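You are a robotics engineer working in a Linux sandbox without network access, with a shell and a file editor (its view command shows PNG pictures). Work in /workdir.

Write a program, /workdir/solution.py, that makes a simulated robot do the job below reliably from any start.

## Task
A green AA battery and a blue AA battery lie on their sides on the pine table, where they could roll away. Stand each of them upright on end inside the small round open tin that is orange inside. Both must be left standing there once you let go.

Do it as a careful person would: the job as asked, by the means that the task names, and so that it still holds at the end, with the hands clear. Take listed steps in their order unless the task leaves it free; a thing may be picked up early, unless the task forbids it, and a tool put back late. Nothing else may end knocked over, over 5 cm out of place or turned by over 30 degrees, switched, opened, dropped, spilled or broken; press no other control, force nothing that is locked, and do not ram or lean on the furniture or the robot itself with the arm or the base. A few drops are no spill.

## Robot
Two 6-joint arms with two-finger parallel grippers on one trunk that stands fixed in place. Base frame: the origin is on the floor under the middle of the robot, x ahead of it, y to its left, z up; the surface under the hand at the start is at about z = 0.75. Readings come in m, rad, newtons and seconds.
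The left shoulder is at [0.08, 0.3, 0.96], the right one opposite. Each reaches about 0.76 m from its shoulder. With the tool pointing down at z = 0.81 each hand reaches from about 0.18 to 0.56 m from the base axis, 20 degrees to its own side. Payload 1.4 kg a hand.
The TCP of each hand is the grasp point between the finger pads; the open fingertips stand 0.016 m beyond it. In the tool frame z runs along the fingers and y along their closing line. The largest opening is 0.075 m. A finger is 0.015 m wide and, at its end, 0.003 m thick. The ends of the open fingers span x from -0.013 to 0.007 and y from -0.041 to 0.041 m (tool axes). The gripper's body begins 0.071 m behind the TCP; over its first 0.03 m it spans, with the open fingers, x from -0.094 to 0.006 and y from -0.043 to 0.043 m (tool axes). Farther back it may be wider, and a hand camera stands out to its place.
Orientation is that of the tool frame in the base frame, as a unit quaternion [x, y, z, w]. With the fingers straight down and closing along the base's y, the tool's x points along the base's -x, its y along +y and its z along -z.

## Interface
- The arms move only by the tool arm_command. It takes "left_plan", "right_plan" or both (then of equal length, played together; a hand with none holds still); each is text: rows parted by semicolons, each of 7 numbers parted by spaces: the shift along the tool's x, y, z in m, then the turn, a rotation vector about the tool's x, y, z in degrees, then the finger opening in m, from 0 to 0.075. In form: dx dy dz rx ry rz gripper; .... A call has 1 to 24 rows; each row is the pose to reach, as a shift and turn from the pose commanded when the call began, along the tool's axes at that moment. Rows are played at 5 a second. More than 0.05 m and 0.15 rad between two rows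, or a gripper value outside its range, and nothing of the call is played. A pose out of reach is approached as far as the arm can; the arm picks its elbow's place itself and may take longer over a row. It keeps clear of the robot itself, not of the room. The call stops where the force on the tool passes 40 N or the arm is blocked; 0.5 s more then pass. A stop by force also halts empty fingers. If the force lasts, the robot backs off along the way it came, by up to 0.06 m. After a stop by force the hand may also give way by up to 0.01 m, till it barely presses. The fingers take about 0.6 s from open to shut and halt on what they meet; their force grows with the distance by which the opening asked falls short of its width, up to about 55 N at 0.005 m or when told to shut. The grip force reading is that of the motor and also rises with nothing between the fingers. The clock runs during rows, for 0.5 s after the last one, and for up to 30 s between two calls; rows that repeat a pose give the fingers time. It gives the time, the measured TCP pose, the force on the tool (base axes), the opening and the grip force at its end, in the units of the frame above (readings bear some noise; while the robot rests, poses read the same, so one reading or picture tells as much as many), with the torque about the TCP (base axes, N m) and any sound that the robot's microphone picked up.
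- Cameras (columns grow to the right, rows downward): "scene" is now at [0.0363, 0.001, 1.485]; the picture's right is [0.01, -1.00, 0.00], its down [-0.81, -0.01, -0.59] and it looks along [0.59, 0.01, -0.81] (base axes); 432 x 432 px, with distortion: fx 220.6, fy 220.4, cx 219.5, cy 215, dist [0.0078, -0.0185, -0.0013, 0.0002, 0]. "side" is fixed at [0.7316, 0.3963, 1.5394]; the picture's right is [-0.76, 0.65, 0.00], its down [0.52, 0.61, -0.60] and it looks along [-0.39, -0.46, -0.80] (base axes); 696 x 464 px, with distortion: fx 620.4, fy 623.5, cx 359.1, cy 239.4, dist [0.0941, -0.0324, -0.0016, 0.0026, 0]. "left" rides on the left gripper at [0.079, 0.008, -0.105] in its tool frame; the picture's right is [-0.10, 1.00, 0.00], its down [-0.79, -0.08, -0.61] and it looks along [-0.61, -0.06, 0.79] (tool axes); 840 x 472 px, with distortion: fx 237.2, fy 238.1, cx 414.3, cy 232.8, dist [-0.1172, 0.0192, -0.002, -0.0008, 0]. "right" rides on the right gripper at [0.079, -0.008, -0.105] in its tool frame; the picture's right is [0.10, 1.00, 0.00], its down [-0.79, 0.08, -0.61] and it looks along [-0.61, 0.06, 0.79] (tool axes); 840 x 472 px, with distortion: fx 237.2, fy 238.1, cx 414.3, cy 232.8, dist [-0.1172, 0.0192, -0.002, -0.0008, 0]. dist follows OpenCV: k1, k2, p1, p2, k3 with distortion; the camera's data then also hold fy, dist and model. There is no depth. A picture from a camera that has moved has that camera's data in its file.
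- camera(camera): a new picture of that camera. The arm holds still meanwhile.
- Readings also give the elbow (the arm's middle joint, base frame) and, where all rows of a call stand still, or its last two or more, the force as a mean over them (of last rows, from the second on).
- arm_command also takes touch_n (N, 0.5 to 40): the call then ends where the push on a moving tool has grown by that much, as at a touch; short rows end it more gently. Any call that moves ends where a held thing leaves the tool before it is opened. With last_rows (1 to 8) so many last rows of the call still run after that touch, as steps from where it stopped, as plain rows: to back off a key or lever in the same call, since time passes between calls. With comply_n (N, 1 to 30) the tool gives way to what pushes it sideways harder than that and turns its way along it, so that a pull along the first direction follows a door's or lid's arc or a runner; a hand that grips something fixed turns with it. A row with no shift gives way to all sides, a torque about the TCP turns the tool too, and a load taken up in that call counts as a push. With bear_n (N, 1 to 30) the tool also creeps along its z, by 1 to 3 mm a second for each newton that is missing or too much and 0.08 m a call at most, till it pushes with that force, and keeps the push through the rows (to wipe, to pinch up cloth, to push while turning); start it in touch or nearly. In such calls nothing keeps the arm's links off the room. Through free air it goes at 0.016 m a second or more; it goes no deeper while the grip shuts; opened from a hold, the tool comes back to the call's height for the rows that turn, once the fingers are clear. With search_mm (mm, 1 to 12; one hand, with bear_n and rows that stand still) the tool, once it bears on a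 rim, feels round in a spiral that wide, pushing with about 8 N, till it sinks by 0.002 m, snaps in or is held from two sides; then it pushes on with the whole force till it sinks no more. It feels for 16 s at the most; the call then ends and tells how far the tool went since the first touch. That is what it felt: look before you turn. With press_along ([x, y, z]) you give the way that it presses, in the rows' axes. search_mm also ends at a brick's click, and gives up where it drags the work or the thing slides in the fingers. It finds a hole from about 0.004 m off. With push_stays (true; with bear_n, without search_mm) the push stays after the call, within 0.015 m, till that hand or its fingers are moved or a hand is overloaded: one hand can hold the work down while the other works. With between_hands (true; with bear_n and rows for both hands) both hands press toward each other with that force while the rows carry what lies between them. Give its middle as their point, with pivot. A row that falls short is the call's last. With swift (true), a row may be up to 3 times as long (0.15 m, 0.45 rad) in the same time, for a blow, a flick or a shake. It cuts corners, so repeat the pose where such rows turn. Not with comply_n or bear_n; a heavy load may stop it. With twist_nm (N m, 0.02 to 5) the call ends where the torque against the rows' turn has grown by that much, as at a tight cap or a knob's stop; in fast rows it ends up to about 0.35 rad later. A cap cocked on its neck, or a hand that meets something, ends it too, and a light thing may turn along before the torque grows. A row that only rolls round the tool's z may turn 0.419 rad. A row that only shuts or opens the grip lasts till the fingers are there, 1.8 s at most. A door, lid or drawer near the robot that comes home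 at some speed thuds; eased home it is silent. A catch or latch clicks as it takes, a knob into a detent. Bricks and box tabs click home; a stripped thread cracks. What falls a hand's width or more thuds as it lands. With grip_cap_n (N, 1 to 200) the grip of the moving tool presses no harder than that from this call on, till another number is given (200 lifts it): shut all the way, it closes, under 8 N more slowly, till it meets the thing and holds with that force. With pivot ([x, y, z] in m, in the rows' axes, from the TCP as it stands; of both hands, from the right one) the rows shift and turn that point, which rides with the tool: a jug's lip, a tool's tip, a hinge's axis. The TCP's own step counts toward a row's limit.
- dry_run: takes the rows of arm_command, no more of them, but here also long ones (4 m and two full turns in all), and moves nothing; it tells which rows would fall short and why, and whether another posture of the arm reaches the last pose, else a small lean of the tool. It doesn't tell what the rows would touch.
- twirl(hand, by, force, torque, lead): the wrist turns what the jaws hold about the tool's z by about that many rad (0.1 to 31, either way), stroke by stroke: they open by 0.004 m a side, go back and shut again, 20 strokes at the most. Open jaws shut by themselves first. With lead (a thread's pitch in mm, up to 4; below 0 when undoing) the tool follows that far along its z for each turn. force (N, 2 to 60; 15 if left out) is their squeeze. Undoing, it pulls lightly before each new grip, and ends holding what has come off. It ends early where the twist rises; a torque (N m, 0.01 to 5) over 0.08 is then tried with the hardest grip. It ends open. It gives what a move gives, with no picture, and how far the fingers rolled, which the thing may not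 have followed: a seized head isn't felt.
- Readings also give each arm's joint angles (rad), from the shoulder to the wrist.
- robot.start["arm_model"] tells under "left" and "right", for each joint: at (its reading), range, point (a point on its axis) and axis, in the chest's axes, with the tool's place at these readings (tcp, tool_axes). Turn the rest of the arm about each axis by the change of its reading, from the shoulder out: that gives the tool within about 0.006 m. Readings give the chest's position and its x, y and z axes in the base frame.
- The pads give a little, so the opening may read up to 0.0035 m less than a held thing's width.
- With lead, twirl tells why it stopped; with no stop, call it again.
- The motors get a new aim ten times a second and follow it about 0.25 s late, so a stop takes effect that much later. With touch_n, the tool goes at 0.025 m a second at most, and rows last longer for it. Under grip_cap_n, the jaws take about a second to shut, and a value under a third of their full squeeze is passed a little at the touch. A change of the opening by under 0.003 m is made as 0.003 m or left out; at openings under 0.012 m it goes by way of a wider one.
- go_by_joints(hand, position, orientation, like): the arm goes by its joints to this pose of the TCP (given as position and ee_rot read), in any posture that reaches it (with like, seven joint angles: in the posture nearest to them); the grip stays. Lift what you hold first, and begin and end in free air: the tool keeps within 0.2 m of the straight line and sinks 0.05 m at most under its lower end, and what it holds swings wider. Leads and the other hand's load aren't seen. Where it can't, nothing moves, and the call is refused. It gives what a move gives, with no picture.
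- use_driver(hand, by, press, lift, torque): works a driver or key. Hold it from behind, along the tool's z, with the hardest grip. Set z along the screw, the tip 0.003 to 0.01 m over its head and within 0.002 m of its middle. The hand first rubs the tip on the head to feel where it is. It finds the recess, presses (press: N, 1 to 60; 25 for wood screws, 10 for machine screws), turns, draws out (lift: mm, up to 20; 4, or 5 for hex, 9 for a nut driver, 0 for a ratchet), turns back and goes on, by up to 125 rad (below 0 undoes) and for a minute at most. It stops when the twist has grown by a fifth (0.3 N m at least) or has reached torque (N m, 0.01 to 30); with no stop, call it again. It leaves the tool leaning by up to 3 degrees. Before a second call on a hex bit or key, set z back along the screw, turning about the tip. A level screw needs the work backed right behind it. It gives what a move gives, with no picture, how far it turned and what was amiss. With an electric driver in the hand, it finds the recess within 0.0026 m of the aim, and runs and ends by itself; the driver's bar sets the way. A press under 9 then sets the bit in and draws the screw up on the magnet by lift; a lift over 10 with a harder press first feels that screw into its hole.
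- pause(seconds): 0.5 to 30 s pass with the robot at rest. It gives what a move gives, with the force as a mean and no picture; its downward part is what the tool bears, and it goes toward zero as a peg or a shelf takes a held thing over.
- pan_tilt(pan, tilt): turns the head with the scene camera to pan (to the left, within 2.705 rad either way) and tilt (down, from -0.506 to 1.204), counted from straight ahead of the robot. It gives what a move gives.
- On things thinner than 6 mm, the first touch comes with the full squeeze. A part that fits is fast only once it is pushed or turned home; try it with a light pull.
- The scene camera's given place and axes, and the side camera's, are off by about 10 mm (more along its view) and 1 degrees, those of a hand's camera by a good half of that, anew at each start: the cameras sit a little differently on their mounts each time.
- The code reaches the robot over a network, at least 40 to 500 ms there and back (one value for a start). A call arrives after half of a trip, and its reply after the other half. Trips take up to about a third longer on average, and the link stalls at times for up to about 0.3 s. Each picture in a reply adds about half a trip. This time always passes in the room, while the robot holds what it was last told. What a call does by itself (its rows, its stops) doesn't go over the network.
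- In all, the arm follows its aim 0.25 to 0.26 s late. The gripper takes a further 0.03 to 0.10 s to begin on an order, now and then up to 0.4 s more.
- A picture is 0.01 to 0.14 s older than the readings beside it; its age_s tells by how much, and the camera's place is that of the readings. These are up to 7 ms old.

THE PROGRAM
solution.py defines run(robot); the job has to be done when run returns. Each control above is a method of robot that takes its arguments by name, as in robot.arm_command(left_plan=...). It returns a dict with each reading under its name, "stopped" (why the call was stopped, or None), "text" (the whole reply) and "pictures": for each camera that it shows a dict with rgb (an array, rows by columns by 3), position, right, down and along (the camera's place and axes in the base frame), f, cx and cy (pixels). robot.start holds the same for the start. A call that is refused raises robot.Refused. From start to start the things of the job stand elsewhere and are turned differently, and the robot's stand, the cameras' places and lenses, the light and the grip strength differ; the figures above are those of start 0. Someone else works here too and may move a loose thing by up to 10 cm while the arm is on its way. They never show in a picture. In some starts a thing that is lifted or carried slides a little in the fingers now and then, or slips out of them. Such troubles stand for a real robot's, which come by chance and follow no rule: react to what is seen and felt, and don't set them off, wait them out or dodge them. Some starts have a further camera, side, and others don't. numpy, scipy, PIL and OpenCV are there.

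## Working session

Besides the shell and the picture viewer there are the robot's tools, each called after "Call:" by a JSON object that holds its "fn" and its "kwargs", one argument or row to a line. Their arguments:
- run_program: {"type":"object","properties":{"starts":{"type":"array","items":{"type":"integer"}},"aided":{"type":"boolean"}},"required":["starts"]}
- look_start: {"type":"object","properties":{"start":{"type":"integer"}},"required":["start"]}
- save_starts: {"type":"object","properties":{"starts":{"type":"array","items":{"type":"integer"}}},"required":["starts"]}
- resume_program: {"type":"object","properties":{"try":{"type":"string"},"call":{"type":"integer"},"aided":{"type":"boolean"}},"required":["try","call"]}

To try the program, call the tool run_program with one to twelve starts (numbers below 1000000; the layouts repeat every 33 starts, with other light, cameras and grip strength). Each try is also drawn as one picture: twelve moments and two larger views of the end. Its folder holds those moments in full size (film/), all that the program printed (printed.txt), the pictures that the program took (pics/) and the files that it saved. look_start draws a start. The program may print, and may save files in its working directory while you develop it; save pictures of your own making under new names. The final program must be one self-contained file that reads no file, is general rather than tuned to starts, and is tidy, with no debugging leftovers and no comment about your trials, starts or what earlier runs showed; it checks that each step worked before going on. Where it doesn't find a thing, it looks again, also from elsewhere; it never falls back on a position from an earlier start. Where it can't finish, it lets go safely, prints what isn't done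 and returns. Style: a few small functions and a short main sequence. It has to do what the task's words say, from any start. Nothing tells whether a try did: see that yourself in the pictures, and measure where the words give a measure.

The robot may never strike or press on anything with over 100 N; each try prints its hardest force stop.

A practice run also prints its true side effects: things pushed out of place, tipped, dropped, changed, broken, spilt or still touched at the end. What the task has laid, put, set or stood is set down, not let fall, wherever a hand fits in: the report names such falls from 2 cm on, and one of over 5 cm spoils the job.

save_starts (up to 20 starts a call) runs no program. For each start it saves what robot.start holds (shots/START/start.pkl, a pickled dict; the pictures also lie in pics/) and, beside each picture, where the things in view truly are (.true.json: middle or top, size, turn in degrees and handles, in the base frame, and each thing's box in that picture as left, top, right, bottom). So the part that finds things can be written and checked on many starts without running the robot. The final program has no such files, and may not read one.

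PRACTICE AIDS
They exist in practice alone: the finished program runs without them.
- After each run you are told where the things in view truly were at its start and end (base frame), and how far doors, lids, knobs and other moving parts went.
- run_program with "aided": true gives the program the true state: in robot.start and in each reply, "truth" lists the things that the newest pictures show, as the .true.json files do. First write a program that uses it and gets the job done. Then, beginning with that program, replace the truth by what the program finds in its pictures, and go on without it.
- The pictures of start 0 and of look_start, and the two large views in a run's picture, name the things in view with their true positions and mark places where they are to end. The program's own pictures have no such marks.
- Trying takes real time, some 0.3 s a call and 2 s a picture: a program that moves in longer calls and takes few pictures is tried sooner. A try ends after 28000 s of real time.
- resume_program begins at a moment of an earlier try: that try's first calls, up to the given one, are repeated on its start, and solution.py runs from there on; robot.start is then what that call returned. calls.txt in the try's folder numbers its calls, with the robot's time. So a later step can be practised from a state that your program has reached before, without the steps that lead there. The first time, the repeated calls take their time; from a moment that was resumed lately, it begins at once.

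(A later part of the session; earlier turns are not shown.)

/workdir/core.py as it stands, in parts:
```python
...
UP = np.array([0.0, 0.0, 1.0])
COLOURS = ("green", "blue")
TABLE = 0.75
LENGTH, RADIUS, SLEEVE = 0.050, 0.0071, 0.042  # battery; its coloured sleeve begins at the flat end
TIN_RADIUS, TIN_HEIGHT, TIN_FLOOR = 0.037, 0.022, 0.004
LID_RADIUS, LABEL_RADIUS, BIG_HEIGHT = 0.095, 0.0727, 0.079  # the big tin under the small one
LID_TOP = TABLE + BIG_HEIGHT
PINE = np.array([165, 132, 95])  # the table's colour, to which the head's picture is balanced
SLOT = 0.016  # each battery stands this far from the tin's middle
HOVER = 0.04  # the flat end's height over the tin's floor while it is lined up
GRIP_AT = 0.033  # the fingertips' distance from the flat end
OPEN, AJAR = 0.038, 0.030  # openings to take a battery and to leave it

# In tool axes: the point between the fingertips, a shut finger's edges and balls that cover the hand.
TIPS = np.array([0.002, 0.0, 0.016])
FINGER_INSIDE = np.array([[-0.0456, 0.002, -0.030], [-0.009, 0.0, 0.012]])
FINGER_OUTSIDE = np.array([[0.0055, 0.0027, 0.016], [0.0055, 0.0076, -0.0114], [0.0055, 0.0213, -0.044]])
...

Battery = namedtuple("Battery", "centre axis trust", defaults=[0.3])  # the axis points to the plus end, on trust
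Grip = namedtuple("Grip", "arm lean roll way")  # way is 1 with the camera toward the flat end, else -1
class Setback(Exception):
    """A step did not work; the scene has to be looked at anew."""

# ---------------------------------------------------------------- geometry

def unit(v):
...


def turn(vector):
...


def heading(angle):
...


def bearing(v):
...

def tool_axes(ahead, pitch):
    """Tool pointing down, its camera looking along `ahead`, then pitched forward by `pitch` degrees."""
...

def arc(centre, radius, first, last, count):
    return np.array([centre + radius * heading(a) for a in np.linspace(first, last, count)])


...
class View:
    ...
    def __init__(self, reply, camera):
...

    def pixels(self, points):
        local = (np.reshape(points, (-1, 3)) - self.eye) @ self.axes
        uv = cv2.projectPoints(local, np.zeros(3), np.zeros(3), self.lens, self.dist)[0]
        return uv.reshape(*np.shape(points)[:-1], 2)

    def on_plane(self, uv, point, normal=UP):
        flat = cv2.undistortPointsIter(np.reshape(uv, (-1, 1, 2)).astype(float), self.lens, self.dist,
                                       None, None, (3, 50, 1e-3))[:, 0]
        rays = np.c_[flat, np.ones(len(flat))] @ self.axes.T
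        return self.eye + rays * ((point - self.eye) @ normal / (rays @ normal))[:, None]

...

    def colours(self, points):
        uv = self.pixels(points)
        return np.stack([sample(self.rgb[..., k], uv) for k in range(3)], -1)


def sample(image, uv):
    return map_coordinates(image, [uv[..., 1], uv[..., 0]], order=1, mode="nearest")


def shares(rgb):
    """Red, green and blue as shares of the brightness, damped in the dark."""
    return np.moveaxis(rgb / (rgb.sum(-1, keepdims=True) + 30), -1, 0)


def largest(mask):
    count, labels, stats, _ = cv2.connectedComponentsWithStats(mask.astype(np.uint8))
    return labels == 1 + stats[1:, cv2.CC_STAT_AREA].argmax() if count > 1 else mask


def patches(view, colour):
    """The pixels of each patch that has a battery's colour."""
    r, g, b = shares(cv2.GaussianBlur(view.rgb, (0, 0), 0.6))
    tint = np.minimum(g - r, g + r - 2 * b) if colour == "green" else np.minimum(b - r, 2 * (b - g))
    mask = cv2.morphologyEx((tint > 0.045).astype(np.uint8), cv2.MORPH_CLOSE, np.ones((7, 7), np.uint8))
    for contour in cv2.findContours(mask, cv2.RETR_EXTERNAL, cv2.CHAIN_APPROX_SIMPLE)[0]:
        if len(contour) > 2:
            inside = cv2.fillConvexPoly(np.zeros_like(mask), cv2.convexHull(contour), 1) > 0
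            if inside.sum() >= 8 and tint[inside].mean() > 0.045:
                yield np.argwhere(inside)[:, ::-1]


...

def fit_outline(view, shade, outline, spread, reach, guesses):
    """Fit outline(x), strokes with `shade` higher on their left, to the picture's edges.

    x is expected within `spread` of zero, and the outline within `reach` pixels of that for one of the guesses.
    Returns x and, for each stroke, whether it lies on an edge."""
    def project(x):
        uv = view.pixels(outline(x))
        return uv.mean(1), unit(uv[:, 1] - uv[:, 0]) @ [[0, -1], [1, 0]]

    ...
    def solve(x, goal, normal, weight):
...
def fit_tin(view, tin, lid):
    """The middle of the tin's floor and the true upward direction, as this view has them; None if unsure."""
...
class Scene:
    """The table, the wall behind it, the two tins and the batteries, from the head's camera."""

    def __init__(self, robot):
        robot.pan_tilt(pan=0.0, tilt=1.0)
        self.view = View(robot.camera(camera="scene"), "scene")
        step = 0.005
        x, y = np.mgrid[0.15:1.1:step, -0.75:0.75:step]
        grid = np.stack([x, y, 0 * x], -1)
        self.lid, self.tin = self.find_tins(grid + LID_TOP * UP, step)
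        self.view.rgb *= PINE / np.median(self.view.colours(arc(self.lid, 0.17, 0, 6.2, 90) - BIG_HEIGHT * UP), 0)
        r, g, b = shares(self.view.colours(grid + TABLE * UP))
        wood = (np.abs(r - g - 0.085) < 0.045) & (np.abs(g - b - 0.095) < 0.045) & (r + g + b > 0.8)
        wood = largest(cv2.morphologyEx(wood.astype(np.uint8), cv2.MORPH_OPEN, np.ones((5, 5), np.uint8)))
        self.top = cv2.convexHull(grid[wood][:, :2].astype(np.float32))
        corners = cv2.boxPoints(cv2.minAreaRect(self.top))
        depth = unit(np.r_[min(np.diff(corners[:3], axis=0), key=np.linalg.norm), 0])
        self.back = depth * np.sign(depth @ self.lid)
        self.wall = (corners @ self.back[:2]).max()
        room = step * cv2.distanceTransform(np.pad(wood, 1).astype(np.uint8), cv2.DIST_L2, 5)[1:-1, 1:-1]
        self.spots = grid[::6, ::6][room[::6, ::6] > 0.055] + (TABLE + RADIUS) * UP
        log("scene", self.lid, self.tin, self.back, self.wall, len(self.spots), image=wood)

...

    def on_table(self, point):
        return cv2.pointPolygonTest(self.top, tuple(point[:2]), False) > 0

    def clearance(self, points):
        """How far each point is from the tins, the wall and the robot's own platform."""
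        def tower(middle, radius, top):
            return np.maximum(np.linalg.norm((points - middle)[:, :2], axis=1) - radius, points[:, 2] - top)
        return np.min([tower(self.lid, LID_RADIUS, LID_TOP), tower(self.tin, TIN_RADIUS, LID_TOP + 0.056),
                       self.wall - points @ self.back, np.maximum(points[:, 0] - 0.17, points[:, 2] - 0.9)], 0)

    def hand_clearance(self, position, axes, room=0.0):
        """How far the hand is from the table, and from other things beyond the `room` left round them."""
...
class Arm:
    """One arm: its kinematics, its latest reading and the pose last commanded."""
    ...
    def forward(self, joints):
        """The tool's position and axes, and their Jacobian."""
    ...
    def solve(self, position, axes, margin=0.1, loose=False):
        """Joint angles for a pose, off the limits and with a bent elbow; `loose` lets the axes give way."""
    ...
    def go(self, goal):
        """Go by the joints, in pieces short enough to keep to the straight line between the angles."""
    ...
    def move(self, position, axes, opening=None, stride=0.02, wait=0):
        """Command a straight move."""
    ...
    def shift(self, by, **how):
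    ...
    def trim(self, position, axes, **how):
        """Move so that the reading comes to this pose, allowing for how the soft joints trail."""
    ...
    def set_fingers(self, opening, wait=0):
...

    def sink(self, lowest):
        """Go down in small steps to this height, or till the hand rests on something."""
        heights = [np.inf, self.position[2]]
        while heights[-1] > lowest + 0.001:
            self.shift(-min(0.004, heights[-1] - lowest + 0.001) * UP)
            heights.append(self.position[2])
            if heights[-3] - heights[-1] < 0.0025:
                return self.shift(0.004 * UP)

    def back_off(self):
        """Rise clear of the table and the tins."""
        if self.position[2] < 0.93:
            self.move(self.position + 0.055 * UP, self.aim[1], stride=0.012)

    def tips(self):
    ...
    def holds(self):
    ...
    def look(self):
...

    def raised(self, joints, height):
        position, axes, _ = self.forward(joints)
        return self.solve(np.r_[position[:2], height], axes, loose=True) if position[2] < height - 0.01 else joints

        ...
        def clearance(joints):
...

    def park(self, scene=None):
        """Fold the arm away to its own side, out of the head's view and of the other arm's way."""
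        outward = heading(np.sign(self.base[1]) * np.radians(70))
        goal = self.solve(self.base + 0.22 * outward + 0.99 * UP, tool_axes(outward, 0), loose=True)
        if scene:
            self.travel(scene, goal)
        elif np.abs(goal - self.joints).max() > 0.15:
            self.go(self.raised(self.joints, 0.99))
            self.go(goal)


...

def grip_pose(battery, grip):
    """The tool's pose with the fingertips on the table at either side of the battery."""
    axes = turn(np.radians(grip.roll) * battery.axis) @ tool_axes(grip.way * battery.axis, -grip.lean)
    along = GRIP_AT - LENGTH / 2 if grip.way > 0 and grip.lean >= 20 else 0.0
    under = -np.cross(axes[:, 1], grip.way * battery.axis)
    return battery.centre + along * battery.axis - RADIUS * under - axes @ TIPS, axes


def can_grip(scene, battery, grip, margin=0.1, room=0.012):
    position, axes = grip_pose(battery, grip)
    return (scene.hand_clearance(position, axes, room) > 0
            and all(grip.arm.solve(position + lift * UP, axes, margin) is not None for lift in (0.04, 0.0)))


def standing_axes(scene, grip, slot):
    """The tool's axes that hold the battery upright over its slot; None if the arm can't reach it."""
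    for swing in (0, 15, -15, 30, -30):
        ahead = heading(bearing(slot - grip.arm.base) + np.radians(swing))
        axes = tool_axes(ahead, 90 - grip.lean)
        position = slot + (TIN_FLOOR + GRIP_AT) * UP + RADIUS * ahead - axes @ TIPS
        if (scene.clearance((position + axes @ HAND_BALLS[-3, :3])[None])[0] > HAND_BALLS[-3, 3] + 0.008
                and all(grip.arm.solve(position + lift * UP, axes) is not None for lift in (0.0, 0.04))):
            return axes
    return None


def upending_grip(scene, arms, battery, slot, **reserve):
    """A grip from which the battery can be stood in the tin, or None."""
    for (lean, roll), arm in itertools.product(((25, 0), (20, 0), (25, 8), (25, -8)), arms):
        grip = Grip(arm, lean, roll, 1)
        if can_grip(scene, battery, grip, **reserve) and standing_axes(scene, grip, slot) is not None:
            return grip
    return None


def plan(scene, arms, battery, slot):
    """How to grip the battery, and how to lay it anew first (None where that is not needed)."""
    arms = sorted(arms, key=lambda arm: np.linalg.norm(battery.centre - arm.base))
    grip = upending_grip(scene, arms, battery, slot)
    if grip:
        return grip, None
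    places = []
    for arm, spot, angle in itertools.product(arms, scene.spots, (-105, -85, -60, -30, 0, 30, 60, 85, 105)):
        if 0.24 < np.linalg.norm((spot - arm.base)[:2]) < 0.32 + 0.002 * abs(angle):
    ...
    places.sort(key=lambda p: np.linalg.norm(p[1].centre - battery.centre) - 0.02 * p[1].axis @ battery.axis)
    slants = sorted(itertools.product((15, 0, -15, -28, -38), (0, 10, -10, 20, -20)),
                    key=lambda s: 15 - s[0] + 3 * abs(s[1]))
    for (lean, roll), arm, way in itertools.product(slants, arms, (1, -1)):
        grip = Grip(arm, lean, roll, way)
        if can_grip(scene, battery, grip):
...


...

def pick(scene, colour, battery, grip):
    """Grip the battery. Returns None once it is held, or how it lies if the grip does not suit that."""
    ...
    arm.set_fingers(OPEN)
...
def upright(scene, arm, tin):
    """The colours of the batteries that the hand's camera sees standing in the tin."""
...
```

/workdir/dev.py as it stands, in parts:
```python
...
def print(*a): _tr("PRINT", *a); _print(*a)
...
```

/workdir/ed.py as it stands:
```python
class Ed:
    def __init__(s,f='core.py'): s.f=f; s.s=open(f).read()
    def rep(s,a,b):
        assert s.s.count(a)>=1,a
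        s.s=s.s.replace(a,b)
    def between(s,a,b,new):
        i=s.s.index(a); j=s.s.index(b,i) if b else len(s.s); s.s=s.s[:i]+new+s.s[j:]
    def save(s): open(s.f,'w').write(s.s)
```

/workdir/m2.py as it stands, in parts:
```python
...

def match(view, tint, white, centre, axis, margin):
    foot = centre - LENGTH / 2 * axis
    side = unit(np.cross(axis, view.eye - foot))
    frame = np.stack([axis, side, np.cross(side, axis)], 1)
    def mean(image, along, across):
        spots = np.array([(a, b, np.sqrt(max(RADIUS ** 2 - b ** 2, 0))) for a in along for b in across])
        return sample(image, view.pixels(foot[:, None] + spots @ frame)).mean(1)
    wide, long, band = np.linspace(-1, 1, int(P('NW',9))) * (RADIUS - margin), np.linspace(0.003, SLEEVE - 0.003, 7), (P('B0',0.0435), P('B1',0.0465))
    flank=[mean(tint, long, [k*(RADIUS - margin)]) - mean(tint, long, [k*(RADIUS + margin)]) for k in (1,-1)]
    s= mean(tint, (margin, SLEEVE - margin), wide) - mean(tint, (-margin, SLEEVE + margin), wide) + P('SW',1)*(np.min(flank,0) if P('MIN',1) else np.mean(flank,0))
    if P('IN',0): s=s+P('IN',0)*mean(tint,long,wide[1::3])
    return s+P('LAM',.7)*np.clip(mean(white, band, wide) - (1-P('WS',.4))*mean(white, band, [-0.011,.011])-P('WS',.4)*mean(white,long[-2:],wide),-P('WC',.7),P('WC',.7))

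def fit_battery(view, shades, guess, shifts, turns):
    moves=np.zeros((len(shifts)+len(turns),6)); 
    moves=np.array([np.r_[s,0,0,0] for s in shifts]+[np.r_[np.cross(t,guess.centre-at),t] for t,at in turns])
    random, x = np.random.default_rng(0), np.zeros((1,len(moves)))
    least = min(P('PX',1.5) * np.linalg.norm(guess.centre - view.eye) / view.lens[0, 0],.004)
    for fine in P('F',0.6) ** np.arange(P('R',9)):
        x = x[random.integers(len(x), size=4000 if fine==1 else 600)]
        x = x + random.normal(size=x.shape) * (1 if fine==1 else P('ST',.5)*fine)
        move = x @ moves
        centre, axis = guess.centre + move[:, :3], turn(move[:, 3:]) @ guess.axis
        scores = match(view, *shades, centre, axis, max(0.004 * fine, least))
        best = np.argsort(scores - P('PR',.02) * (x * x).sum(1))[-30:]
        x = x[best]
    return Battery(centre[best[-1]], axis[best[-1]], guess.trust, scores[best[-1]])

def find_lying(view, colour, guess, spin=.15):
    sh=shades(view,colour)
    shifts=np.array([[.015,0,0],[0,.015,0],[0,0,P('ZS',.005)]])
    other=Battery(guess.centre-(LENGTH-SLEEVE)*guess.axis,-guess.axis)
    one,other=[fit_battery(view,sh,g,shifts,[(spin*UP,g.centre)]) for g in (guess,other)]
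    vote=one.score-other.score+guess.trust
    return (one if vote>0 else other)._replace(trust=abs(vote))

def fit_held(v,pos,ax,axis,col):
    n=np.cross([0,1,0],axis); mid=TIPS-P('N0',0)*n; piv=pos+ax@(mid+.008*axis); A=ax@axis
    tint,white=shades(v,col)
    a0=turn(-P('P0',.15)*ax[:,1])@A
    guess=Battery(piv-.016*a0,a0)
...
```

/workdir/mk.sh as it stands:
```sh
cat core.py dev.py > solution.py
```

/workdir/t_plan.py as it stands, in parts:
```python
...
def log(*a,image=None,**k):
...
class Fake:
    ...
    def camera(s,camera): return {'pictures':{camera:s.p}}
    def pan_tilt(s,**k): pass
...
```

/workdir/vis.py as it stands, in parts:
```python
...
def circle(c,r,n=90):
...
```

```bash
cd /workdir; cat > e1.py <<'E'
from ed import Ed
e=Ed()
e.rep('''LENGTH, RADIUS, SLEEVE = 0.050, 0.0071, 0.042  #''','''LENGTH, RADIUS, SLEEVE = 0.050, 0.0071, 0.0415  #''')
e.rep('''OPEN, AJAR = 0.038, 0.030  # openings to take a battery and to leave it
''','''OPEN, AJAR = 0.038, 0.030  # openings to take a battery and to leave it
SURE = 0.65  # a battery seen from close by matches at least this well
TRIES = 8  # for each battery
''')
e.rep('''# In tool axes: the point between the fingertips, a shut finger's edges and balls that cover the hand.
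TIPS = np.array([0.002, 0.0, 0.016])
''','''# In tool axes: the fingertips' middle and open corners, a shut finger's edges and balls that cover the hand.
TIPS = np.array([0.002, 0.0, 0.016])
CORNERS = np.array([[x, y, 0.016] for x in (-0.011, 0.0075) for y in (-OPEN / 2, OPEN / 2)])
''')
e.between('Battery = namedtuple','Grip =','''# The axis points to the plus end; trust tells how sure that is, and score how well the picture matches.
Battery = namedtuple("Battery", "centre axis trust score", defaults=[0.0, 0.0])
''')
e.between('def arc(','def arc(','''def stands(battery):
    return battery.axis[2] > 0.5


def at_height(battery, height):
    return battery._replace(centre=np.r_[battery.centre[:2], height])


def sole(position, axes):
    """The height of the open fingers' lowest corner."""
    return position[2] + (CORNERS @ axes[2]).min()


''')
e.between('    def pixels(','    def on_plane','''    def pixels(self, points):
        local = (points - self.eye) @ self.axes
        x, y = local[..., 0] / local[..., 2], local[..., 1] / local[..., 2]
        (k1, k2, p1, p2, k3), rr = self.dist, x * x + y * y
        scale = 1 + rr * (k1 + rr * (k2 + rr * k3)) + 2 * (p1 * y + p2 * x)
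        return np.stack([x * scale + p2 * rr, y * scale + p1 * rr], -1) * self.lens.diagonal()[:2] + self.lens[:2, 2]

''')
e.between('    def on_plane','    def colours','''    def at_height(self, uv, height):
        """The point at this height that shows at the pixel."""
        flat = cv2.undistortPointsIter(np.reshape(uv, (1, 1, 2)).astype(float), self.lens, self.dist,
                                       None, None, (3, 50, 1e-3))
        ray = self.axes @ np.r_[flat[0, 0], 1]
        return self.eye + ray * (height - self.eye[2]) / ray[2]

''')
e.rep('''for k in range(3)], -1)

''','''for k in range(3)], -1)

    def shades(self, colour):
        """How strongly each pixel has a sleeve's colour, and how white it is."""
        r, g, b = np.moveaxis(np.log(cv2.GaussianBlur(self.rgb, (0, 0), 0.7) + 5), -1, 0)
        if colour == "green":
            tint = 2 * np.minimum(g - 0.6 * r - 0.4 * b, 3 * g + r - 4 * b)
        else:
            tint = np.minimum(b - r, 2 * (b - g)) + 0.3
        return np.clip(tint, -0.4, 0.7), 1.2 * np.minimum(r, b) - np.maximum(r, g)

    def peaks(self, colour):
        """The pixels where this colour stands out above the other two, the strongest first."""
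        levels, own = np.log(cv2.GaussianBlur(self.rgb, (0, 0), 1.0) + 10), 1 + COLOURS.index(colour)
        glow = levels[..., own] - np.delete(levels, own, -1).max(-1)
        peaks = (glow == cv2.dilate(glow, np.ones((15, 15)))) & (glow > 0.17)
        return np.argwhere(peaks)[np.argsort(-glow[peaks]), ::-1]

''')
e.between('def patches(','def fit_outline','''def match(view, tint, white, centre, axis, margin):
    """How well batteries at these poses explain the picture: a coloured sleeve, then a white band."""
    foot = centre - LENGTH / 2 * axis
    side = unit(np.cross(axis, view.eye - foot))
    frame = np.stack([axis, side, np.cross(side, axis)], 1)

    def mean(image, along, across):
        spots = np.array([(a, b, np.sqrt(max(RADIUS ** 2 - b ** 2, 0))) for a in along for b in across])
        return sample(image, view.pixels(foot[:, None] + spots @ frame)).mean(1)

    wide, long = np.linspace(-1, 1, 9) * (RADIUS - margin), np.linspace(0.003, SLEEVE - 0.003, 7)
    band = SLEEVE + 0.002, SLEEVE + 0.005
    ends = mean(tint, (margin, SLEEVE - margin), wide) - mean(tint, (-margin, SLEEVE + margin), wide)
    flanks = [mean(tint, long, [k * (RADIUS - margin)]) - mean(tint, long, [k * (RADIUS + margin)]) for k in (1, -1)]
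    cap = mean(white, band, wide) - 0.6 * mean(white, band, (-0.011, 0.011)) - 0.4 * mean(white, long[-2:], wide)
    return ends + np.min(flanks, 0) + 0.7 * np.clip(cap, -0.7, 0.7)


def fit_battery(view, shades, guess, shifts, turns=()):
    """The best match round a guess, which may be off by about these shifts and (turn, pivot) pairs."""
    moves = np.array([np.r_[shift, 0, 0, 0] for shift in shifts]
                     + [np.r_[np.cross(spin, guess.centre - pivot), spin] for spin, pivot in turns])
    least = min(1.5 * np.linalg.norm(guess.centre - view.eye) / view.lens[0, 0], 0.004)
    random = np.random.default_rng(0)
    x = random.normal(size=(4000, len(moves)))
    for fine in 0.6 ** np.arange(9):
        centre, axis = guess.centre + x @ moves[:, :3], turn(x @ moves[:, 3:]) @ guess.axis
        scores = match(view, *shades, centre, axis, max(0.004 * fine, least))
        best = np.argsort(0.02 * (x * x).sum(1) - scores)[:30]
        x = np.repeat(x[best], 20, 0) + 0.3 * fine * random.normal(size=(600, len(moves)))
    return Battery(centre[best[0]], axis[best[0]], guess.trust, scores[best[0]])


def find_near(view, colour, guess, rise=0.005):
    """The battery near where it is expected. Of one that lies, both ways round are weighed."""
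    shades, shifts = view.shades(colour), np.diag([0.015, 0.015, rise])
    if stands(guess):
        return fit_battery(view, shades, guess, shifts)
    flipped = Battery(guess.centre - (LENGTH - SLEEVE) * guess.axis, -guess.axis)
    one, other = [fit_battery(view, shades, way, shifts, [(0.15 * UP, way.centre)]) for way in (guess, flipped)]
    vote = one.score - other.score + guess.trust
    return (one if vote > 0 else other)._replace(trust=abs(vote))


def find_held(view, colour, grip):
    """The battery in the fingers, which may have slid along them or swung about their closing line."""
    side = grip.arm.axes[:, 1]
    axis = grip.arm.axes @ tool_axes(heading(0), 90 - grip.lean)[2]
    deep, pivot, drooping = np.cross(side, axis), grip.arm.tips() + 0.008 * axis, turn(-0.15 * side) @ axis
    tint, white = view.shades(colour)
    return fit_battery(view, (tint, 0 * white), Battery(pivot - 0.016 * drooping, drooping),
                       [0.006 * axis, 0.001 * side, 0.0015 * deep], [(0.4 * side, pivot), (0.015 * deep, pivot)])


''')
e.rep('''    def __init__(self, robot):
        robot.pan_tilt(pan=0.0, tilt=1.0)
''','''    def __init__(self, robot, tilt):
        robot.pan_tilt(pan=0.0, tilt=tilt)
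''')
e.rep('''        self.view.rgb *= PINE / np.median(self.view.colours(arc(self.lid, 0.17, 0, 6.2, 90) - BIG_HEIGHT * UP), 0)
''','''        self.balance(self.view)
''')
e.between('    def on_table(','    def clearance','''    def balance(self, view):
        view.rgb *= PINE / np.median(view.colours(arc(self.lid, 0.17, 0, 6.2, 90) - BIG_HEIGHT * UP), 0)

    def find_battery(self, view, colour, may_stand):
        """The battery on the table or on the big tin; None if this view shows none."""
        for uv in view.peaks(colour):
            high = view.at_height(uv, LID_TOP + RADIUS)
            floor = LID_TOP if np.linalg.norm(high - self.lid) < LID_RADIUS else TABLE
            spot = view.at_height(uv, floor + RADIUS)
            if cv2.pointPolygonTest(self.top, tuple(spot[:2]), False) < 0:
                continue
            rough = fit_battery(view, view.shades(colour), Battery(spot, heading(0)), 0.008 * np.eye(3)[:2],
                                [(2 * UP, spot)])
            guesses = [rough] + may_stand * [Battery(view.at_height(uv, floor + LENGTH / 2), UP)]
            battery = max((find_near(view, colour, guess, rise=0) for guess in guesses), key=lambda b: b.score)
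            log("battery", colour, battery)
            if np.linalg.norm((battery.centre - self.tin)[:2]) > TIN_RADIUS + 0.02:
                return battery
        return None

''')
e.between('    def sink(','    def back_off','''    def sink(self, goal, below, patience):
        """Go down on `goal` in small steps, till so many of them fail or the hand is this far below it."""
        heights = [self.position[2]] * patience
        while heights[-1] > goal[2] - below:
            free = heights[-2] - heights[-1] > 0.002
            self.shift(0.5 * free * (goal - self.position) * [1, 1, 0] - 0.004 * UP)
            heights.append(self.position[2])
            under_way = heights[0] - heights[-1] > 0.003 or len(heights) > patience + 5
            if under_way and heights[-1 - patience] - heights[-1] < 0.0025:
                return

''')
e.between('    def raised(','    def park(','''    def clearance(self, scene, joints):
        """How far the hand and its load are from other things at these joint angles."""
        position, axes, _ = self.forward(joints)
        load = min(scene.clearance(position[None])[0], position[2] - TABLE + 0.015) - 0.035
        return min(scene.hand_clearance(position, axes), load)

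    def raised(self, joints, high_enough):
        """The lowest posture straight above these joint angles that is high enough."""
        position, axes, _ = self.forward(joints)
        for height in np.arange(position[2] + 0.02, 1.0, 0.02):
            if high_enough(joints):
                break
            joints = self.solve(np.r_[position[:2], height], axes, loose=True)
        return joints

    def travel(self, scene, goal):
        """Go to the joint angles `goal`, as low as the things on the table allow."""
        enough = min(0.025, self.clearance(scene, self.joints) - 0.004, self.clearance(scene, goal) - 0.004)
        line = np.linspace(self.joints, goal, int(np.abs(goal - self.joints).max() / 0.8) + 2)
        for room in (enough, 0.04, 0.06, 0.09, 0.13, 1.0):
            stops = [self.joints, *(self.raised(q, lambda q: self.clearance(scene, q) > room) for q in line), goal]
            if all(self.clearance(scene, q) > enough for a, b in zip(stops, stops[1:]) for q in np.linspace(a, b, 9)):
                break
        log("travel", self.name, room, enough)
        for before, stop in zip(stops, stops[1:]):
            if np.abs(stop - before).max() > 0.01:
                self.go(stop)

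''')
e.between('    def park(','# ------','''    def park(self):
        """Fold the arm away to its own side, out of the head's view and of the other arm's way."""
        outward = heading(np.sign(self.base[1]) * np.radians(70))
        goal = self.solve(self.base + 0.22 * outward + 0.99 * UP, tool_axes(outward, 0), loose=True)
        if np.abs(goal - self.joints).max() > 0.15:
            self.back_off()
            self.go(self.raised(self.joints, lambda q: False))
            self.go(goal)


''')
e.between('def grip_pose(','def can_grip','''def grip_pose(battery, grip):
    """The tool's pose with the fingertips at either side of the battery; on the table if it lies."""
    along = GRIP_AT - LENGTH / 2 if grip.way > 0 and grip.lean >= 20 else 0.0
    roll = turn(np.radians(grip.roll) * battery.axis)
    if stands(battery):
        axes = roll @ tool_axes(heading(bearing(battery.centre - grip.arm.base)), 90 - grip.lean)
        return battery.centre + along * UP - axes @ TIPS, axes
    axes = roll @ tool_axes(grip.way * battery.axis, -grip.lean)
    position = battery.centre + along * battery.axis - axes @ TIPS
    return position - (sole(position, axes) - battery.centre[2] + RADIUS) / roll[2, 2] * roll[:, 2], axes


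''')
e.rep('''position = slot + (TIN_FLOOR + GRIP_AT) * UP + RADIUS * ahead - axes @ TIPS''','''position = slot + (TIN_FLOOR + GRIP_AT) * UP - axes @ TIPS''')
e.rep('''    for (lean, roll), arm in itertools.product(((25, 0), (20, 0), (25, 8), (25, -8)), arms):
''','''    slants = ((25, 0), (20, 0), (25, 8), (25, -8))
    if stands(battery):
        slants = itertools.product((45, 55, 70), (0, 25, -25))
    for (lean, roll), arm in itertools.product(slants, arms):
''')
e.rep('''    slants = sorted(itertools.product((15, 0, -15, -28, -38), (0, 10, -10, 20, -20)),
                    key=lambda s: 15 - s[0] + 3 * abs(s[1]))
    for (lean, roll), arm, way in itertools.product(slants, arms, (1, -1)):
''','''    leans, ways = ((45,), (1,)) if stands(battery) else ((15, 0, -15, -28, -38), (1, -1))
    slants = sorted(itertools.product(leans, (0, 10, -10, 20, -20)), key=lambda s: 3 * abs(s[1]) - s[0])
    for (lean, roll), arm, way in itertools.product(slants, arms, ways):
''')
e.between('def pick(',None,'''def close_in(scene, colour, planned, grip):
    """Bring the open fingers round the battery, by sight.

    Returns None once they are there, or how the battery lies if the grip does not suit that."""
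    arm, battery, height = grip.arm, planned, planned.centre[2]
    position, axes = grip_pose(battery, grip)
    aside = unit((battery.centre - scene.tin) * [1, 1, 0])
    arm.set_fingers(OPEN)
    arm.travel(scene, arm.solve(position + 0.06 * UP + 0.015 * aside, axes, loose=True))
    for lift in (0.035, 0.022, 0.012):
        battery = find_near(arm.look(), colour, at_height(battery, height))
        log("seen", battery)
        if battery.score < SURE:
            raise Setback(f"the {colour} battery is not where it was")
        if battery.axis @ planned.axis < 0.9 or not can_grip(scene, at_height(battery, height), grip, 0.03, -0.01):
            return at_height(battery, height)
        position, axes = grip_pose(battery, grip)
        arm.trim(position + lift * UP, axes)
    for tolerance in (0.004, 0.006, np.inf):
        arm.sink(position, 0.002 if stands(battery) else 0.025, patience=3)
        level = battery.centre[2] if stands(battery) else sole(arm.position, arm.axes) + RADIUS
        seen = find_near(arm.look(), colour, at_height(battery, level), rise=0.002)
        log("down", seen, level)
        if seen.score > SURE:
            if seen.axis @ planned.axis < 0.9:
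                return at_height(seen, height)
            battery, (position, axes) = seen, grip_pose(seen, grip)
        if np.linalg.norm((position - arm.position)[:2]) < tolerance:
            return None
        arm.move(np.r_[position[:2], arm.position[2] + 0.016], arm.aim[1])


def lift(arm, colour):
    """Shut the fingers on the battery and raise it."""
    arm.set_fingers(0.0)
    if not arm.holds():
        arm.set_fingers(OPEN)
        raise Setback(f"the fingers missed the {colour} battery")
    arm.move(arm.position + 0.045 * UP, arm.aim[1])
    if not arm.holds():
        raise Setback(f"the {colour} battery slipped out")


def let_go(arm, opening):
    arm.set_fingers(0.02, wait=2)
    arm.set_fingers(opening)


def lay(scene, grip, place):
    """Put the held battery down on the table."""
    arm = grip.arm
    position, axes = grip_pose(place, grip._replace(roll=0))
    arm.travel(scene, arm.solve(position + 0.045 * UP, axes, loose=True))
    arm.move(position + 0.025 * UP, axes)
    arm.trim(position + 0.014 * UP, axes)
    arm.sink(position, 0.025, patience=2)
    let_go(arm, OPEN)
    arm.back_off()


def face_tin(scene, grip, slot):
    """Bring the hand before the tin, pitched so as to hold a battery upright."""
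    axes = standing_axes(scene, grip, slot)
    ahead = unit(axes[:, 2] * [1, 1, 0])
    grip.arm.travel(scene, grip.arm.solve(slot + 0.11 * UP - 0.06 * ahead, axes, loose=True))


def line_up(scene, colour, grip, slot):
    """Bring the held battery upright over its slot, by sight.

    Returns the tool's position that will set it on the tin's floor, and where the tin is."""
    arm, tin = grip.arm, scene.tin
    for _ in range(9):
        view = arm.look()
        battery, fit = find_held(view, colour, grip), fit_tin(view, tin, tin + scene.lid - scene.tin)
        if not arm.holds() or battery.score < 0.2:
            raise Setback(f"the {colour} battery is not seen in the fingers")
        if fit is None:
            arm.shift(0.012 * UP)
            continue
        floor, up = fit
        tin, tilt = floor - TIN_FLOOR * up, np.cross(battery.axis, up)
        axes, foot = turn(tilt) @ arm.axes, turn(tilt) @ (battery.centre - LENGTH / 2 * battery.axis - arm.position)
        position = floor + turn(np.cross(UP, up)) @ (slot - scene.tin) - foot
        height, off = (arm.position - position) @ up, np.linalg.norm(np.cross(arm.position - position, up))
        log("over", np.degrees(tilt), height, position + height * up - arm.position, battery.score, foot @ axes)
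        if arm.solve(position, axes, margin=-0.03) is None:
            raise Setback(f"the tin is out of reach as the {colour} battery is held")
        if off < 0.005 and np.linalg.norm(tilt) < np.radians(4) and height < HOVER + 0.02:
            arm.trim(position + 0.012 * up, axes, stride=0.006)
            return position, tin
        arm.trim(position + (HOVER + min(off / 2, 0.02)) * up, axes)
    raise Setback(f"the {colour} battery could not be lined up with the tin")


def stand(scene, colour, grip, slot):
    """Carry the held battery to its slot, set it down upright and draw back. Returns where the tin is."""
    arm = grip.arm
    face_tin(scene, grip, slot)
    position, tin = line_up(scene, colour, grip, slot)
    arm.sink(position, 0.005, patience=2)
    log("set", position - arm.position, look=arm)
    if arm.position[2] > position[2] + 0.008:
        raise Setback(f"the {colour} battery did not come down on the tin's floor")
    let_go(arm, AJAR)
    arm.move(arm.position + 0.05 * UP - 0.06 * unit(arm.axes[:, 2] * [1, 1, 0]), arm.aim[1], stride=0.012)
    return tin


def seen_standing(scene, arm, tin):
    """The colours of the batteries that the hand's camera sees standing in the tin."""
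    view = arm.look()
    floor, up = fit_tin(view, tin, tin + scene.lid - scene.tin) or (tin + TIN_FLOOR * UP, UP)
    guess, shifts = Battery(floor + LENGTH / 2 * up, up), np.diag([0.012, 0.012, 0.002])
    found = {colour: fit_battery(view, view.shades(colour), guess, shifts) for colour in COLOURS}
    log("upright", *[(c, np.round(b.score, 2), b.centre - guess.centre) for c, b in found.items()])
    return {colour for colour, battery in found.items()
            if battery.score > 0.4 and np.linalg.norm(battery.centre - guess.centre) < TIN_RADIUS}


def transfer(scene, arms, colour, battery, slot):
    """Bring one battery from the table into the tin. Returns the colours then seen standing."""
    for _ in range(5):
        grip, place = plan(scene, arms, battery, slot)
        log("plan", grip.arm.name, grip[1:], place)
        for arm in arms:
            if arm is not grip.arm:
                arm.park()
        elsewhere = close_in(scene, colour, battery, grip)
        if elsewhere:
            grip.arm.back_off()
            battery = elsewhere
            continue
        try:
            lift(grip.arm, colour)
            if not place:
                return seen_standing(scene, grip.arm, stand(scene, colour, grip, slot))
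            lay(scene, grip, place)
            battery = place
        finally:
            if grip.arm.holds():
                grip.arm.back_off()
                lay(scene, grip, battery)
    raise Setback(f"the {colour} battery does not stay put")


def look_round(scene, arms, colour):
    """Look into the tin and over the table with each hand's camera.

    Returns the colours seen standing in the tin, and the battery if it is found elsewhere."""
    standing = set()
    for arm in arms:
        arm.set_fingers(0.075)
        grip = Grip(arm, 30, 0, 1)
        if standing_axes(scene, grip, scene.tin) is not None:
            face_tin(scene, grip, scene.tin)
            standing |= seen_standing(scene, arm, scene.tin)
        if colour in standing:
            break
        ahead = heading(bearing(scene.tin - arm.base) / 2)
        arm.travel(scene, arm.solve(arm.base + 0.3 * ahead + 0.95 * UP, tool_axes(ahead, 0), loose=True))
        view = arm.look()
        scene.balance(view)
        battery = scene.find_battery(view, colour, may_stand=True)
        if battery:
            return standing, battery
        arm.park()
    return standing, None


def attempt(robot, arms, colour, standing, count):
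    """One go at a battery, from a fresh look at the scene. Returns the colours then seen standing."""
    for arm in arms:
        arm.park()
    scene = Scene(robot, tilt=(1.0, 0.9, 1.1)[count % 3])
    battery = scene.find_battery(scene.view, colour, may_stand=count % 2)
    if battery is None:
        seen, battery = look_round(scene, arms, colour)
        standing = standing | seen
    if colour in standing:
        return standing
    if battery is None:
        raise Setback(f"the {colour} battery is not in view")
    slot = scene.tin + (-SLOT if standing else SLOT) * unit(scene.tin * [1, 1, 0])
    return transfer(scene, arms, colour, battery, slot)


def clear_away(robot, arm):
    """Set down whatever the hand still holds, and park the arm."""
    try:
        if arm.holds():
            arm.sink(arm.position, arm.position[2] - TABLE, patience=2)
            let_go(arm, OPEN)
        arm.park()
    except (Setback, robot.Refused) as why:
        print(f"The {arm.name} arm could not be parked: {why}")


def run(robot):
    arms = [Arm(robot, "left"), Arm(robot, "right")]
    standing, tries = set(), dict.fromkeys(COLOURS, 0)
    while waiting := [colour for colour in COLOURS if colour not in standing and tries[colour] < TRIES]:
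        colour = waiting[0]
        try:
            standing = attempt(robot, arms, colour, standing, tries[colour])
        except (Setback, robot.Refused) as why:
            print(f"Setback: {why}")
        tries[colour] += 1
        for arm in arms:
            clear_away(robot, arm)
    for colour in COLOURS:
        print(f"The {colour} battery stands in the tin." if colour in standing else
              f"Not done: the {colour} battery is not seen standing in the tin.")
''')
e.save()
E
cp core_old.py core.py; python3 e1.py && python3 --version && sh mk.sh && python3 -c "import solution" && rm -f trace.txt; cat t_plan.py; cat mk_sc.py; cat sc_data.py | head -30; ls shots | wc -l
```

```text
Python 3.13.15
import pickle,time,sys
exec(open('core.py').read())
from kin import truth
def log(*a,image=None,**k):
    global IM
    if image is not None: IM=image
class Fake:
    def __init__(s,st,p): s.start=st; s.p=p
    def camera(s,camera): return {'pictures':{camera:s.p}}
    def pan_tilt(s,**k): pass
np.set_printoptions(precision=3,suppress=True)
ims=[]
from sc_data import scenes
for s,p in scenes():
    st=pickle.load(open(f'shots/{s}/start.pkl','rb')); R=Fake(st,p); T=truth(s)
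    try: sc=Scene(R)
    except Setback as e: print(s,e); continue
    ims.append((IM*255).astype(np.uint8)[::-1,::-1,None].repeat(3,2))
    tin=[t['centre'] for t in T if t['name']=='round pick tin'][0]
    o=f'{s} tin err {np.round((sc.tin-tin)[:2]*1e3)} off {np.round((sc.lid-sc.tin)[:2]*1e3)} wall {np.degrees(bearing(sc.back)):.0f} {sc.wall-sc.back@tin:.2f} n{len(sc.spots)}'
    arms=[Arm(R,'left'),Arm(R,'right')]
    B=sorted([t for t in T if 'batt' in t['name']],key=lambda t:-t['centre'][1])
    for c,t,sg in zip(COLOURS,B,(1,-1)):
        b=find_battery(sc.view,c,.757,sc.on_table); tb=Battery(np.array(t['centre']),heading(np.radians(t['yaw'])))
        o+=f' | {c[0]} '+('None' if b is None else f'{np.linalg.norm(b.centre-tb.centre)*1e3:.0f}mm {np.degrees(np.arccos(np.clip(b.axis@tb.axis,-1,1))):.0f}d')
        if len(sys.argv)>1:
            t0=time.time()
            try: g,pl=plan(sc,arms,tb,sc.tin+sg*SLOT*unit(sc.tin*[1,1,0])); o+=f' {g.arm.name[0]}{g[1:]} '+('' if pl is None else f'mv{np.linalg.norm(pl.centre-tb.centre):.2f}')
            except Setback as e: o+=' UNREACH'
            o+=f' {time.time()-t0:.1f}s'
    print(o)
from vis import tile
tile(ims,6,'v/a.png')
import pickle,glob,sys,numpy as np
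from sc_data import scenes
from kin import truth
out=[(f'p{s}',0,p,truth(s)) for s,p in scenes()]
for d in sorted(sum([glob.glob(f'runs/{g}/log.pkl') for g in sys.argv[1:]],[])):
    last=None
    for n,cam,p,T,st in pickle.load(open(d,'rb')):
        k=np.array([t['centre'] for t in T if 'batt' in t['name']])
        if cam=='scene' and (last is None or k.shape!=last.shape or np.abs(k-last).max()>.01): out.append((d[5:-8],n,p,T)); last=k
pickle.dump(out,open('sc.pkl','wb')); print(len(out))
import pickle,glob,re
def scenes():
    for d in sorted(glob.glob('runs/00[78]_start*'),key=lambda d:int(d.split('start')[1])):
        s=int(d.split('start')[1]); L=pickle.load(open(d+'/log.pkl','rb'))
        yield s,L[0][2]
40
```

```bash
cd /workdir; export OMP_NUM_THREADS=1; cat > t_head.py <<'E'
exec(open('core.py').read())
import sys,pickle,time
from multiprocessing import Pool
np.set_printoptions(precision=1,suppress=True,linewidth=200)
def log(*a,**k): pass
class Fake:
    def __init__(s,p): s.p=p
    def camera(s,camera): return {'pictures':{camera:s.p}}
    def pan_tilt(s,**k): pass
D=pickle.load(open('sc.pkl','rb'))
def one(i):
    run,n,p,T=D[i]; sc=Scene(Fake(p),1); B=[t for t in T if 'batt' in t['name']]; out=[]
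    for c in COLOURS:
        b=sc.find_battery(sc.view,c,True)
        if not b: out.append((run,n,c,None,[t['centre'][2] for t in B])); continue
        t=min(B,key=lambda t:np.linalg.norm(t['centre']-b.centre)); a=heading(np.radians(t['yaw']))
        out.append((run,n,c,t['centre'][2],np.linalg.norm((t['centre']-b.centre)[:2])*1e3,np.degrees(np.arccos(np.clip(a@b.axis,-1,1))),b.trust,b.score,b.axis[2]))
    return out
cv2.setNumThreads(1); t=time.time()
with Pool() as p: R=sum(p.map(one,range(len(D))),[])
lying=np.array([r[4:] for r in R if r[3] and r[3]<.76])
for r in R:
    if r[3] is None:
        if max(r[4])<.85: print(r)
    elif r[3]>.76 or r[4]>35 or r[5]>15: print(*r[:4],'d%.0f a%.0f trust %.2f score %.2f up %.0f'%r[4:])
np.set_printoptions(precision=2); print(len(lying),len(R),time.time()-t); print(np.percentile(lying,[0,10,50,90,100],axis=0))
E
python3 t_head.py
python3 - <<'E'
from ed import Ed
e=Ed('t_plan.py')
e.rep("Scene(R)","Scene(R,1)"); e.rep("b=find_battery(sc.view,c,.757,sc.on_table)","b=sc.find_battery(sc.view,c,False)")
e.rep("            t0=time.time()","            t0=time.time()\n            if sys.argv[1]=='up': tb=Battery(tb.centre*[1,1,0]+.775*UP,UP)")
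e.save()
E
(python3 t_plan.py 1 > p1.txt &  python3 t_plan.py up > p2.txt; wait); cut -c1-170 p1.txt; cut -d'|' -f2- p2.txt
```

```text
p3 0 blue 0.757 d13 a179 trust 0.01 score 1.21 up 0
('012_start14', 71, 'green', None, [0.775, 0.757])
012_start8 278 green 0.849 d35 a16 trust 0.11 score 0.62 up 0
104 120 12.438535690307617
[[  2.04   0.06   0.01   0.73   0.  ]
 [  5.19   0.44   0.04   0.89   0.  ]
 [ 13.09   2.51   0.1    1.1    0.  ]
 [ 28.58   5.04   0.28   1.26   0.  ]
 [ 34.43 178.97   0.31   1.45   0.  ]]
0 tin err [-9. -6.] off [20.  1.] wall 0 0.29 n287 | g 12mm 3d l(20, 0, 1)  0.0s | b 8mm 2d r(15, 0, -1) mv0.09 0.0s
1 tin err [ -6. -13.] off [16.  0.] wall -1 0.24 n304 | g 17mm 3d l(20, 0, 1)  0.0s | b 11mm 1d r(25, 0, 1)  0.0s
2 tin err [ 5. 12.] off [15.  3.] wall 0 0.25 n370 | g 10mm 5d l(25, 0, 1)  0.0s | b 14mm 1d r(25, 0, 1)  0.0s
3 tin err [-11.   1.] off [15. -1.] wall -0 0.31 n322 | g 11mm 3d l(0, 0, 1) mv0.09 0.1s | b 13mm 179d r(-15, 0, -1) mv0.06 0.2s
4 tin err [17.  3.] off [18.  5.] wall 1 0.28 n345 | g 13mm 1d r(25, 0, 1)  0.0s | b 13mm 1d r(25, 0, 1)  0.0s
5 tin err [5. 1.] off [15.  4.] wall -1 0.26 n375 | g 7mm 3d l(25, 0, 1)  0.0s | b 7mm 3d r(25, 0, 1)  0.0s
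6 tin err [10. 11.] off [15.  4.] wall 0 0.26 n389 | g 13mm 2d l(25, 0, 1)  0.0s | b 19mm 2d r(-15, 0, -1) mv0.08 0.1s
7 tin err [10.  6.] off [15. -3.] wall 0 0.26 n380 | g 10mm 2d l(25, -8, 1)  0.0s | b 3mm 3d r(15, 0, 1) mv0.07 0.1s
8 tin err [ -7. -29.] off [17. -3.] wall 0 0.25 n374 | g 33mm 1d l(-15, 0, -1) mv0.05 0.2s | b 31mm 3d l(25, 0, 1)  0.0s
9 tin err [-4. 11.] off [14.  1.] wall 1 0.24 n282 | g 11mm 1d l(0, 0, 1) mv0.08 0.0s | b 17mm 0d r(-38, 0, -1) mv0.07 0.2s
10 tin err [ 3. -0.] off [17.  4.] wall 0 0.25 n348 | g 3mm 2d l(0, 0, -1) mv0.09 0.1s | b 9mm 0d r(25, 0, 1)  0.0s
11 tin err [ 3. -3.] off [15.  3.] wall 0 0.43 n366 | g 2mm 10d l(-28, 0, -1) mv0.07 0.1s | b 6mm 5d r(-15, 0, -1) mv0.09 0.1s
12 tin err [19. -2.] off [14. 17.] wall 44 0.36 n277 | g 19mm 4d l(-15, 0, -1) mv0.08 0.0s | b 15mm 0d r(-28, 0, -1) mv0.06 0.2s
13 tin err [  2. -12.] off [18.  0.] wall -0 0.25 n334 | g 19mm 2d l(0, 0, 1) mv0.06 0.1s | b 5mm 3d r(25, 0, 1)  0.0s
14 tin err [29. -8.] off [16.  3.] wall -0 0.29 n383 | g 28mm 2d l(-15, 0, 1) mv0.05 0.2s | b 29mm 4d r(0, 0, 1) mv0.05 0.1s
17 tin err [ 6. -6.] off [19.  2.] wall 0 0.26 n370 | g 6mm 9d l(-28, 0, 1) mv0.08 0.1s | b 7mm 2d r(-28, 0, 1) mv0.11 0.2s
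18 tin err [ 1. -9.] off [ 6. 14.] wall 46 0.36 n324 | g 14mm 1d l(25, 0, 1)  0.0s | b 7mm 2d r(-28, 0, 1) mv0.50 0.4s
20 tin err [-14.  17.] off [10. 13.] wall 44 0.41 n325 | g 26mm 1d l(-28, 0, 1) mv0.14 0.0s | b 27mm 0d r(-28, 0, -1) mv0.39 1.5s
21 tin err [20. 20.] off [14.  0.] wall 0 0.37 n402 | g 26mm 4d l(0, 0, -1) mv0.07 0.1s | b 21mm 3d r(0, 0, 1) mv0.06 0.1s
23 tin err [7. 1.] off [13.  1.] wall 0 0.26 n407 | g 7mm 3d r(-15, 0, 1) mv0.08 0.1s | b 4mm 3d r(15, 0, 1) mv0.07 0.1s
24 tin err [-3. 10.] off [10. 14.] wall 46 0.34 n244 | g 6mm 3d l(0, -10, 1) mv0.09 0.8s | b 18mm 2d r(-28, 0, -1) mv0.07 0.2s
25 tin err [4. 4.] off [16.  1.] wall -1 0.26 n359 | g 10mm 1d l(0, 0, -1) mv0.07 0.1s | b 7mm 6d r(25, 0, 1)  0.0s
27 tin err [ -3. -14.] off [15. -1.] wall 0 0.36 n372 | g 17mm 3d l(25, 0, 1)  0.0s | b 16mm 3d r(15, 0, -1) mv0.11 0.0s
31 tin err [-12.  16.] off [19. -1.] wall -0 0.28 n296 | g 24mm 3d l(0, 0, 1) mv0.08 0.1s | b 25mm 1d r(25, 0, 1)  0.0s
 g 12mm 3d l(45, 0, 1)  0.0s | b 8mm 2d r(45, 0, 1)  0.0s
 g 17mm 3d l(45, 0, 1)  0.0s | b 11mm 1d r(45, 0, 1)  0.0s
 g 10mm 5d l(45, 0, 1)  0.0s | b 14mm 1d UNREACH 0.1s
 g 11mm 3d l(45, 0, 1)  0.0s | b 13mm 179d r(45, 0, 1)  0.0s
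 g 13mm 1d r(45, 0, 1)  0.0s | b 13mm 1d UNREACH 0.1s
 g 7mm 3d r(45, 0, 1)  0.0s | b 7mm 3d r(45, 0, 1)  0.0s
 g 13mm 2d r(45, 0, 1)  0.0s | b 19mm 2d r(45, 0, 1)  0.0s
 g 10mm 2d l(45, 0, 1)  0.0s | b 3mm 3d l(45, 0, 1)  0.0s
 g 33mm 1d l(45, 0, 1)  0.0s | b 31mm 3d r(45, 0, 1)  0.0s
 g 11mm 1d l(55, 25, 1)  0.0s | b 17mm 0d l(45, 0, 1)  0.0s
 g 3mm 2d l(45, 0, 1)  0.0s | b 9mm 0d l(45, 0, 1)  0.0s
 g 2mm 10d l(45, 0, 1)  0.0s | b 6mm 5d r(45, 0, 1)  0.0s
 g 19mm 4d r(45, 0, 1)  0.0s | b 15mm 0d r(45, 0, 1)  0.0s
 g 19mm 2d l(45, 0, 1)  0.0s | b 5mm 3d r(45, 0, 1)  0.0s
 g 28mm 2d r(45, 0, 1)  0.0s | b 29mm 4d r(45, 0, 1)  0.0s
 g 6mm 9d UNREACH 0.5s | b 7mm 2d r(45, 0, 1)  0.0s
 g 14mm 1d l(45, 0, 1)  0.0s | b 7mm 2d r(45, 0, 1)  0.0s
 g 26mm 1d l(45, 0, 1)  0.0s | b 27mm 0d r(45, 0, 1)  0.0s
 g 26mm 4d UNREACH 0.4s | b 21mm 3d UNREACH 0.4s
 g 7mm 3d r(45, 0, 1)  0.0s | b 4mm 3d r(45, 0, 1)  0.0s
 g 6mm 3d r(45, 0, 1)  0.0s | b 18mm 2d r(45, 0, 1)  0.0s
 g 10mm 1d r(45, 0, 1)  0.0s | b 7mm 6d r(45, 0, 1)  0.0s
 g 17mm 3d UNREACH 0.5s | b 16mm 3d r(45, 0, 1)  0.0s
 g 24mm 3d l(45, 0, 1)  0.0s | b 25mm 1d r(45, 0, 1)  0.0s
```

```bash
cd /workdir; export OMP_NUM_THREADS=1; cat > t_glow.py <<'E'
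exec(open('core.py').read())
import sys,pickle,time
np.set_printoptions(precision=2,suppress=True,linewidth=200)
def log(*a,**k): pass
class Fake:
    def __init__(s,p): s.p=p
    def camera(s,camera): return {'pictures':{camera:s.p}}
    def pan_tilt(s,**k): pass
D=pickle.load(open('sc.pkl','rb'))
S=[(run,n,Scene(Fake(p),1),T) for run,n,p,T in D]
for sig,c in ((1,10),(.7,10),(1,5),(.7,5),(1.3,5)):
    G={'green':[], 'blue':[]}; O={'green':[], 'blue':[]}; X=[]
    for run,n,sc,T in S:
        v=sc.view; levels=np.log(cv2.GaussianBlur(v.rgb,(0,0),sig)+c)
        B=[t for t in T if 'batt' in t['name']]
        tab=np.zeros(levels.shape[:2],np.uint8); cv2.fillConvexPoly(tab,v.pixels(np.c_[sc.top[:,0],np.full(len(sc.top),.757)]).astype(np.int32),1)
        M=[]
        for t in B:
            m=np.zeros_like(tab); cv2.circle(m,tuple(v.pixels(np.array(t['centre'])).astype(int).tolist()),14,1,-1); M.append(m>0)
        for k,col in ((1,'green'),(2,'blue')):
            glow=levels[...,k]-np.delete(levels,k,-1).max(-1)
            g=[glow[m].max() for m in M]; i=np.argmax(g)
            if all(t['centre'][2]<.76 for t in B): G[col].append(g[i])
            if run=='012_start14' and n==71: X.append(g)
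            O[col].append(glow[(tab>0)&~np.any(M,0)].max())
    print(sig,c,'true',[np.percentile(G[k],[0,10,50]) for k in G],'other',[np.percentile(O[k],[50,90,100]) for k in O],np.array(X).ravel())
E
python3 t_glow.py
```

```text
1 10 true [array([0.23, 0.28, 0.33]), array([0.18, 0.23, 0.28])] other [array([0.14, 0.16, 0.16]), array([0.03, 0.07, 0.12])] [ 0.04 -0.02 -0.3   0.34]
0.7 10 true [array([0.28, 0.3 , 0.36]), array([0.21, 0.26, 0.31])] other [array([0.14, 0.17, 0.18]), array([0.03, 0.07, 0.13])] [ 0.09 -0.   -0.24  0.38]
1 5 true [array([0.24, 0.29, 0.34]), array([0.19, 0.24, 0.29])] other [array([0.14, 0.17, 0.17]), array([0.03, 0.07, 0.13])] [ 0.04 -0.02 -0.31  0.35]
0.7 5 true [array([0.29, 0.31, 0.38]), array([0.22, 0.27, 0.33])] other [array([0.15, 0.18, 0.21]), array([0.04, 0.07, 0.13])] [ 0.1  -0.01 -0.25  0.39]
1.3 5 true [array([0.2 , 0.24, 0.3 ]), array([0.14, 0.2 , 0.25])] other [array([0.14, 0.16, 0.16]), array([0.03, 0.07, 0.12])] [-0.01 -0.   -0.36  0.3 ]
```

```bash
cd /workdir; python3 - <<'E'
from ed import Ed
e=Ed()
e.rep("itertools.product((45, 55, 70), (0, 25, -25))","itertools.product((45, 55, 70), (0, 25, -25, 50, -50))")
e.rep("(glow > 0.17)","(glow > 0.175)")
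e.save()
E
sh mk.sh
```

```text
(no output)
```

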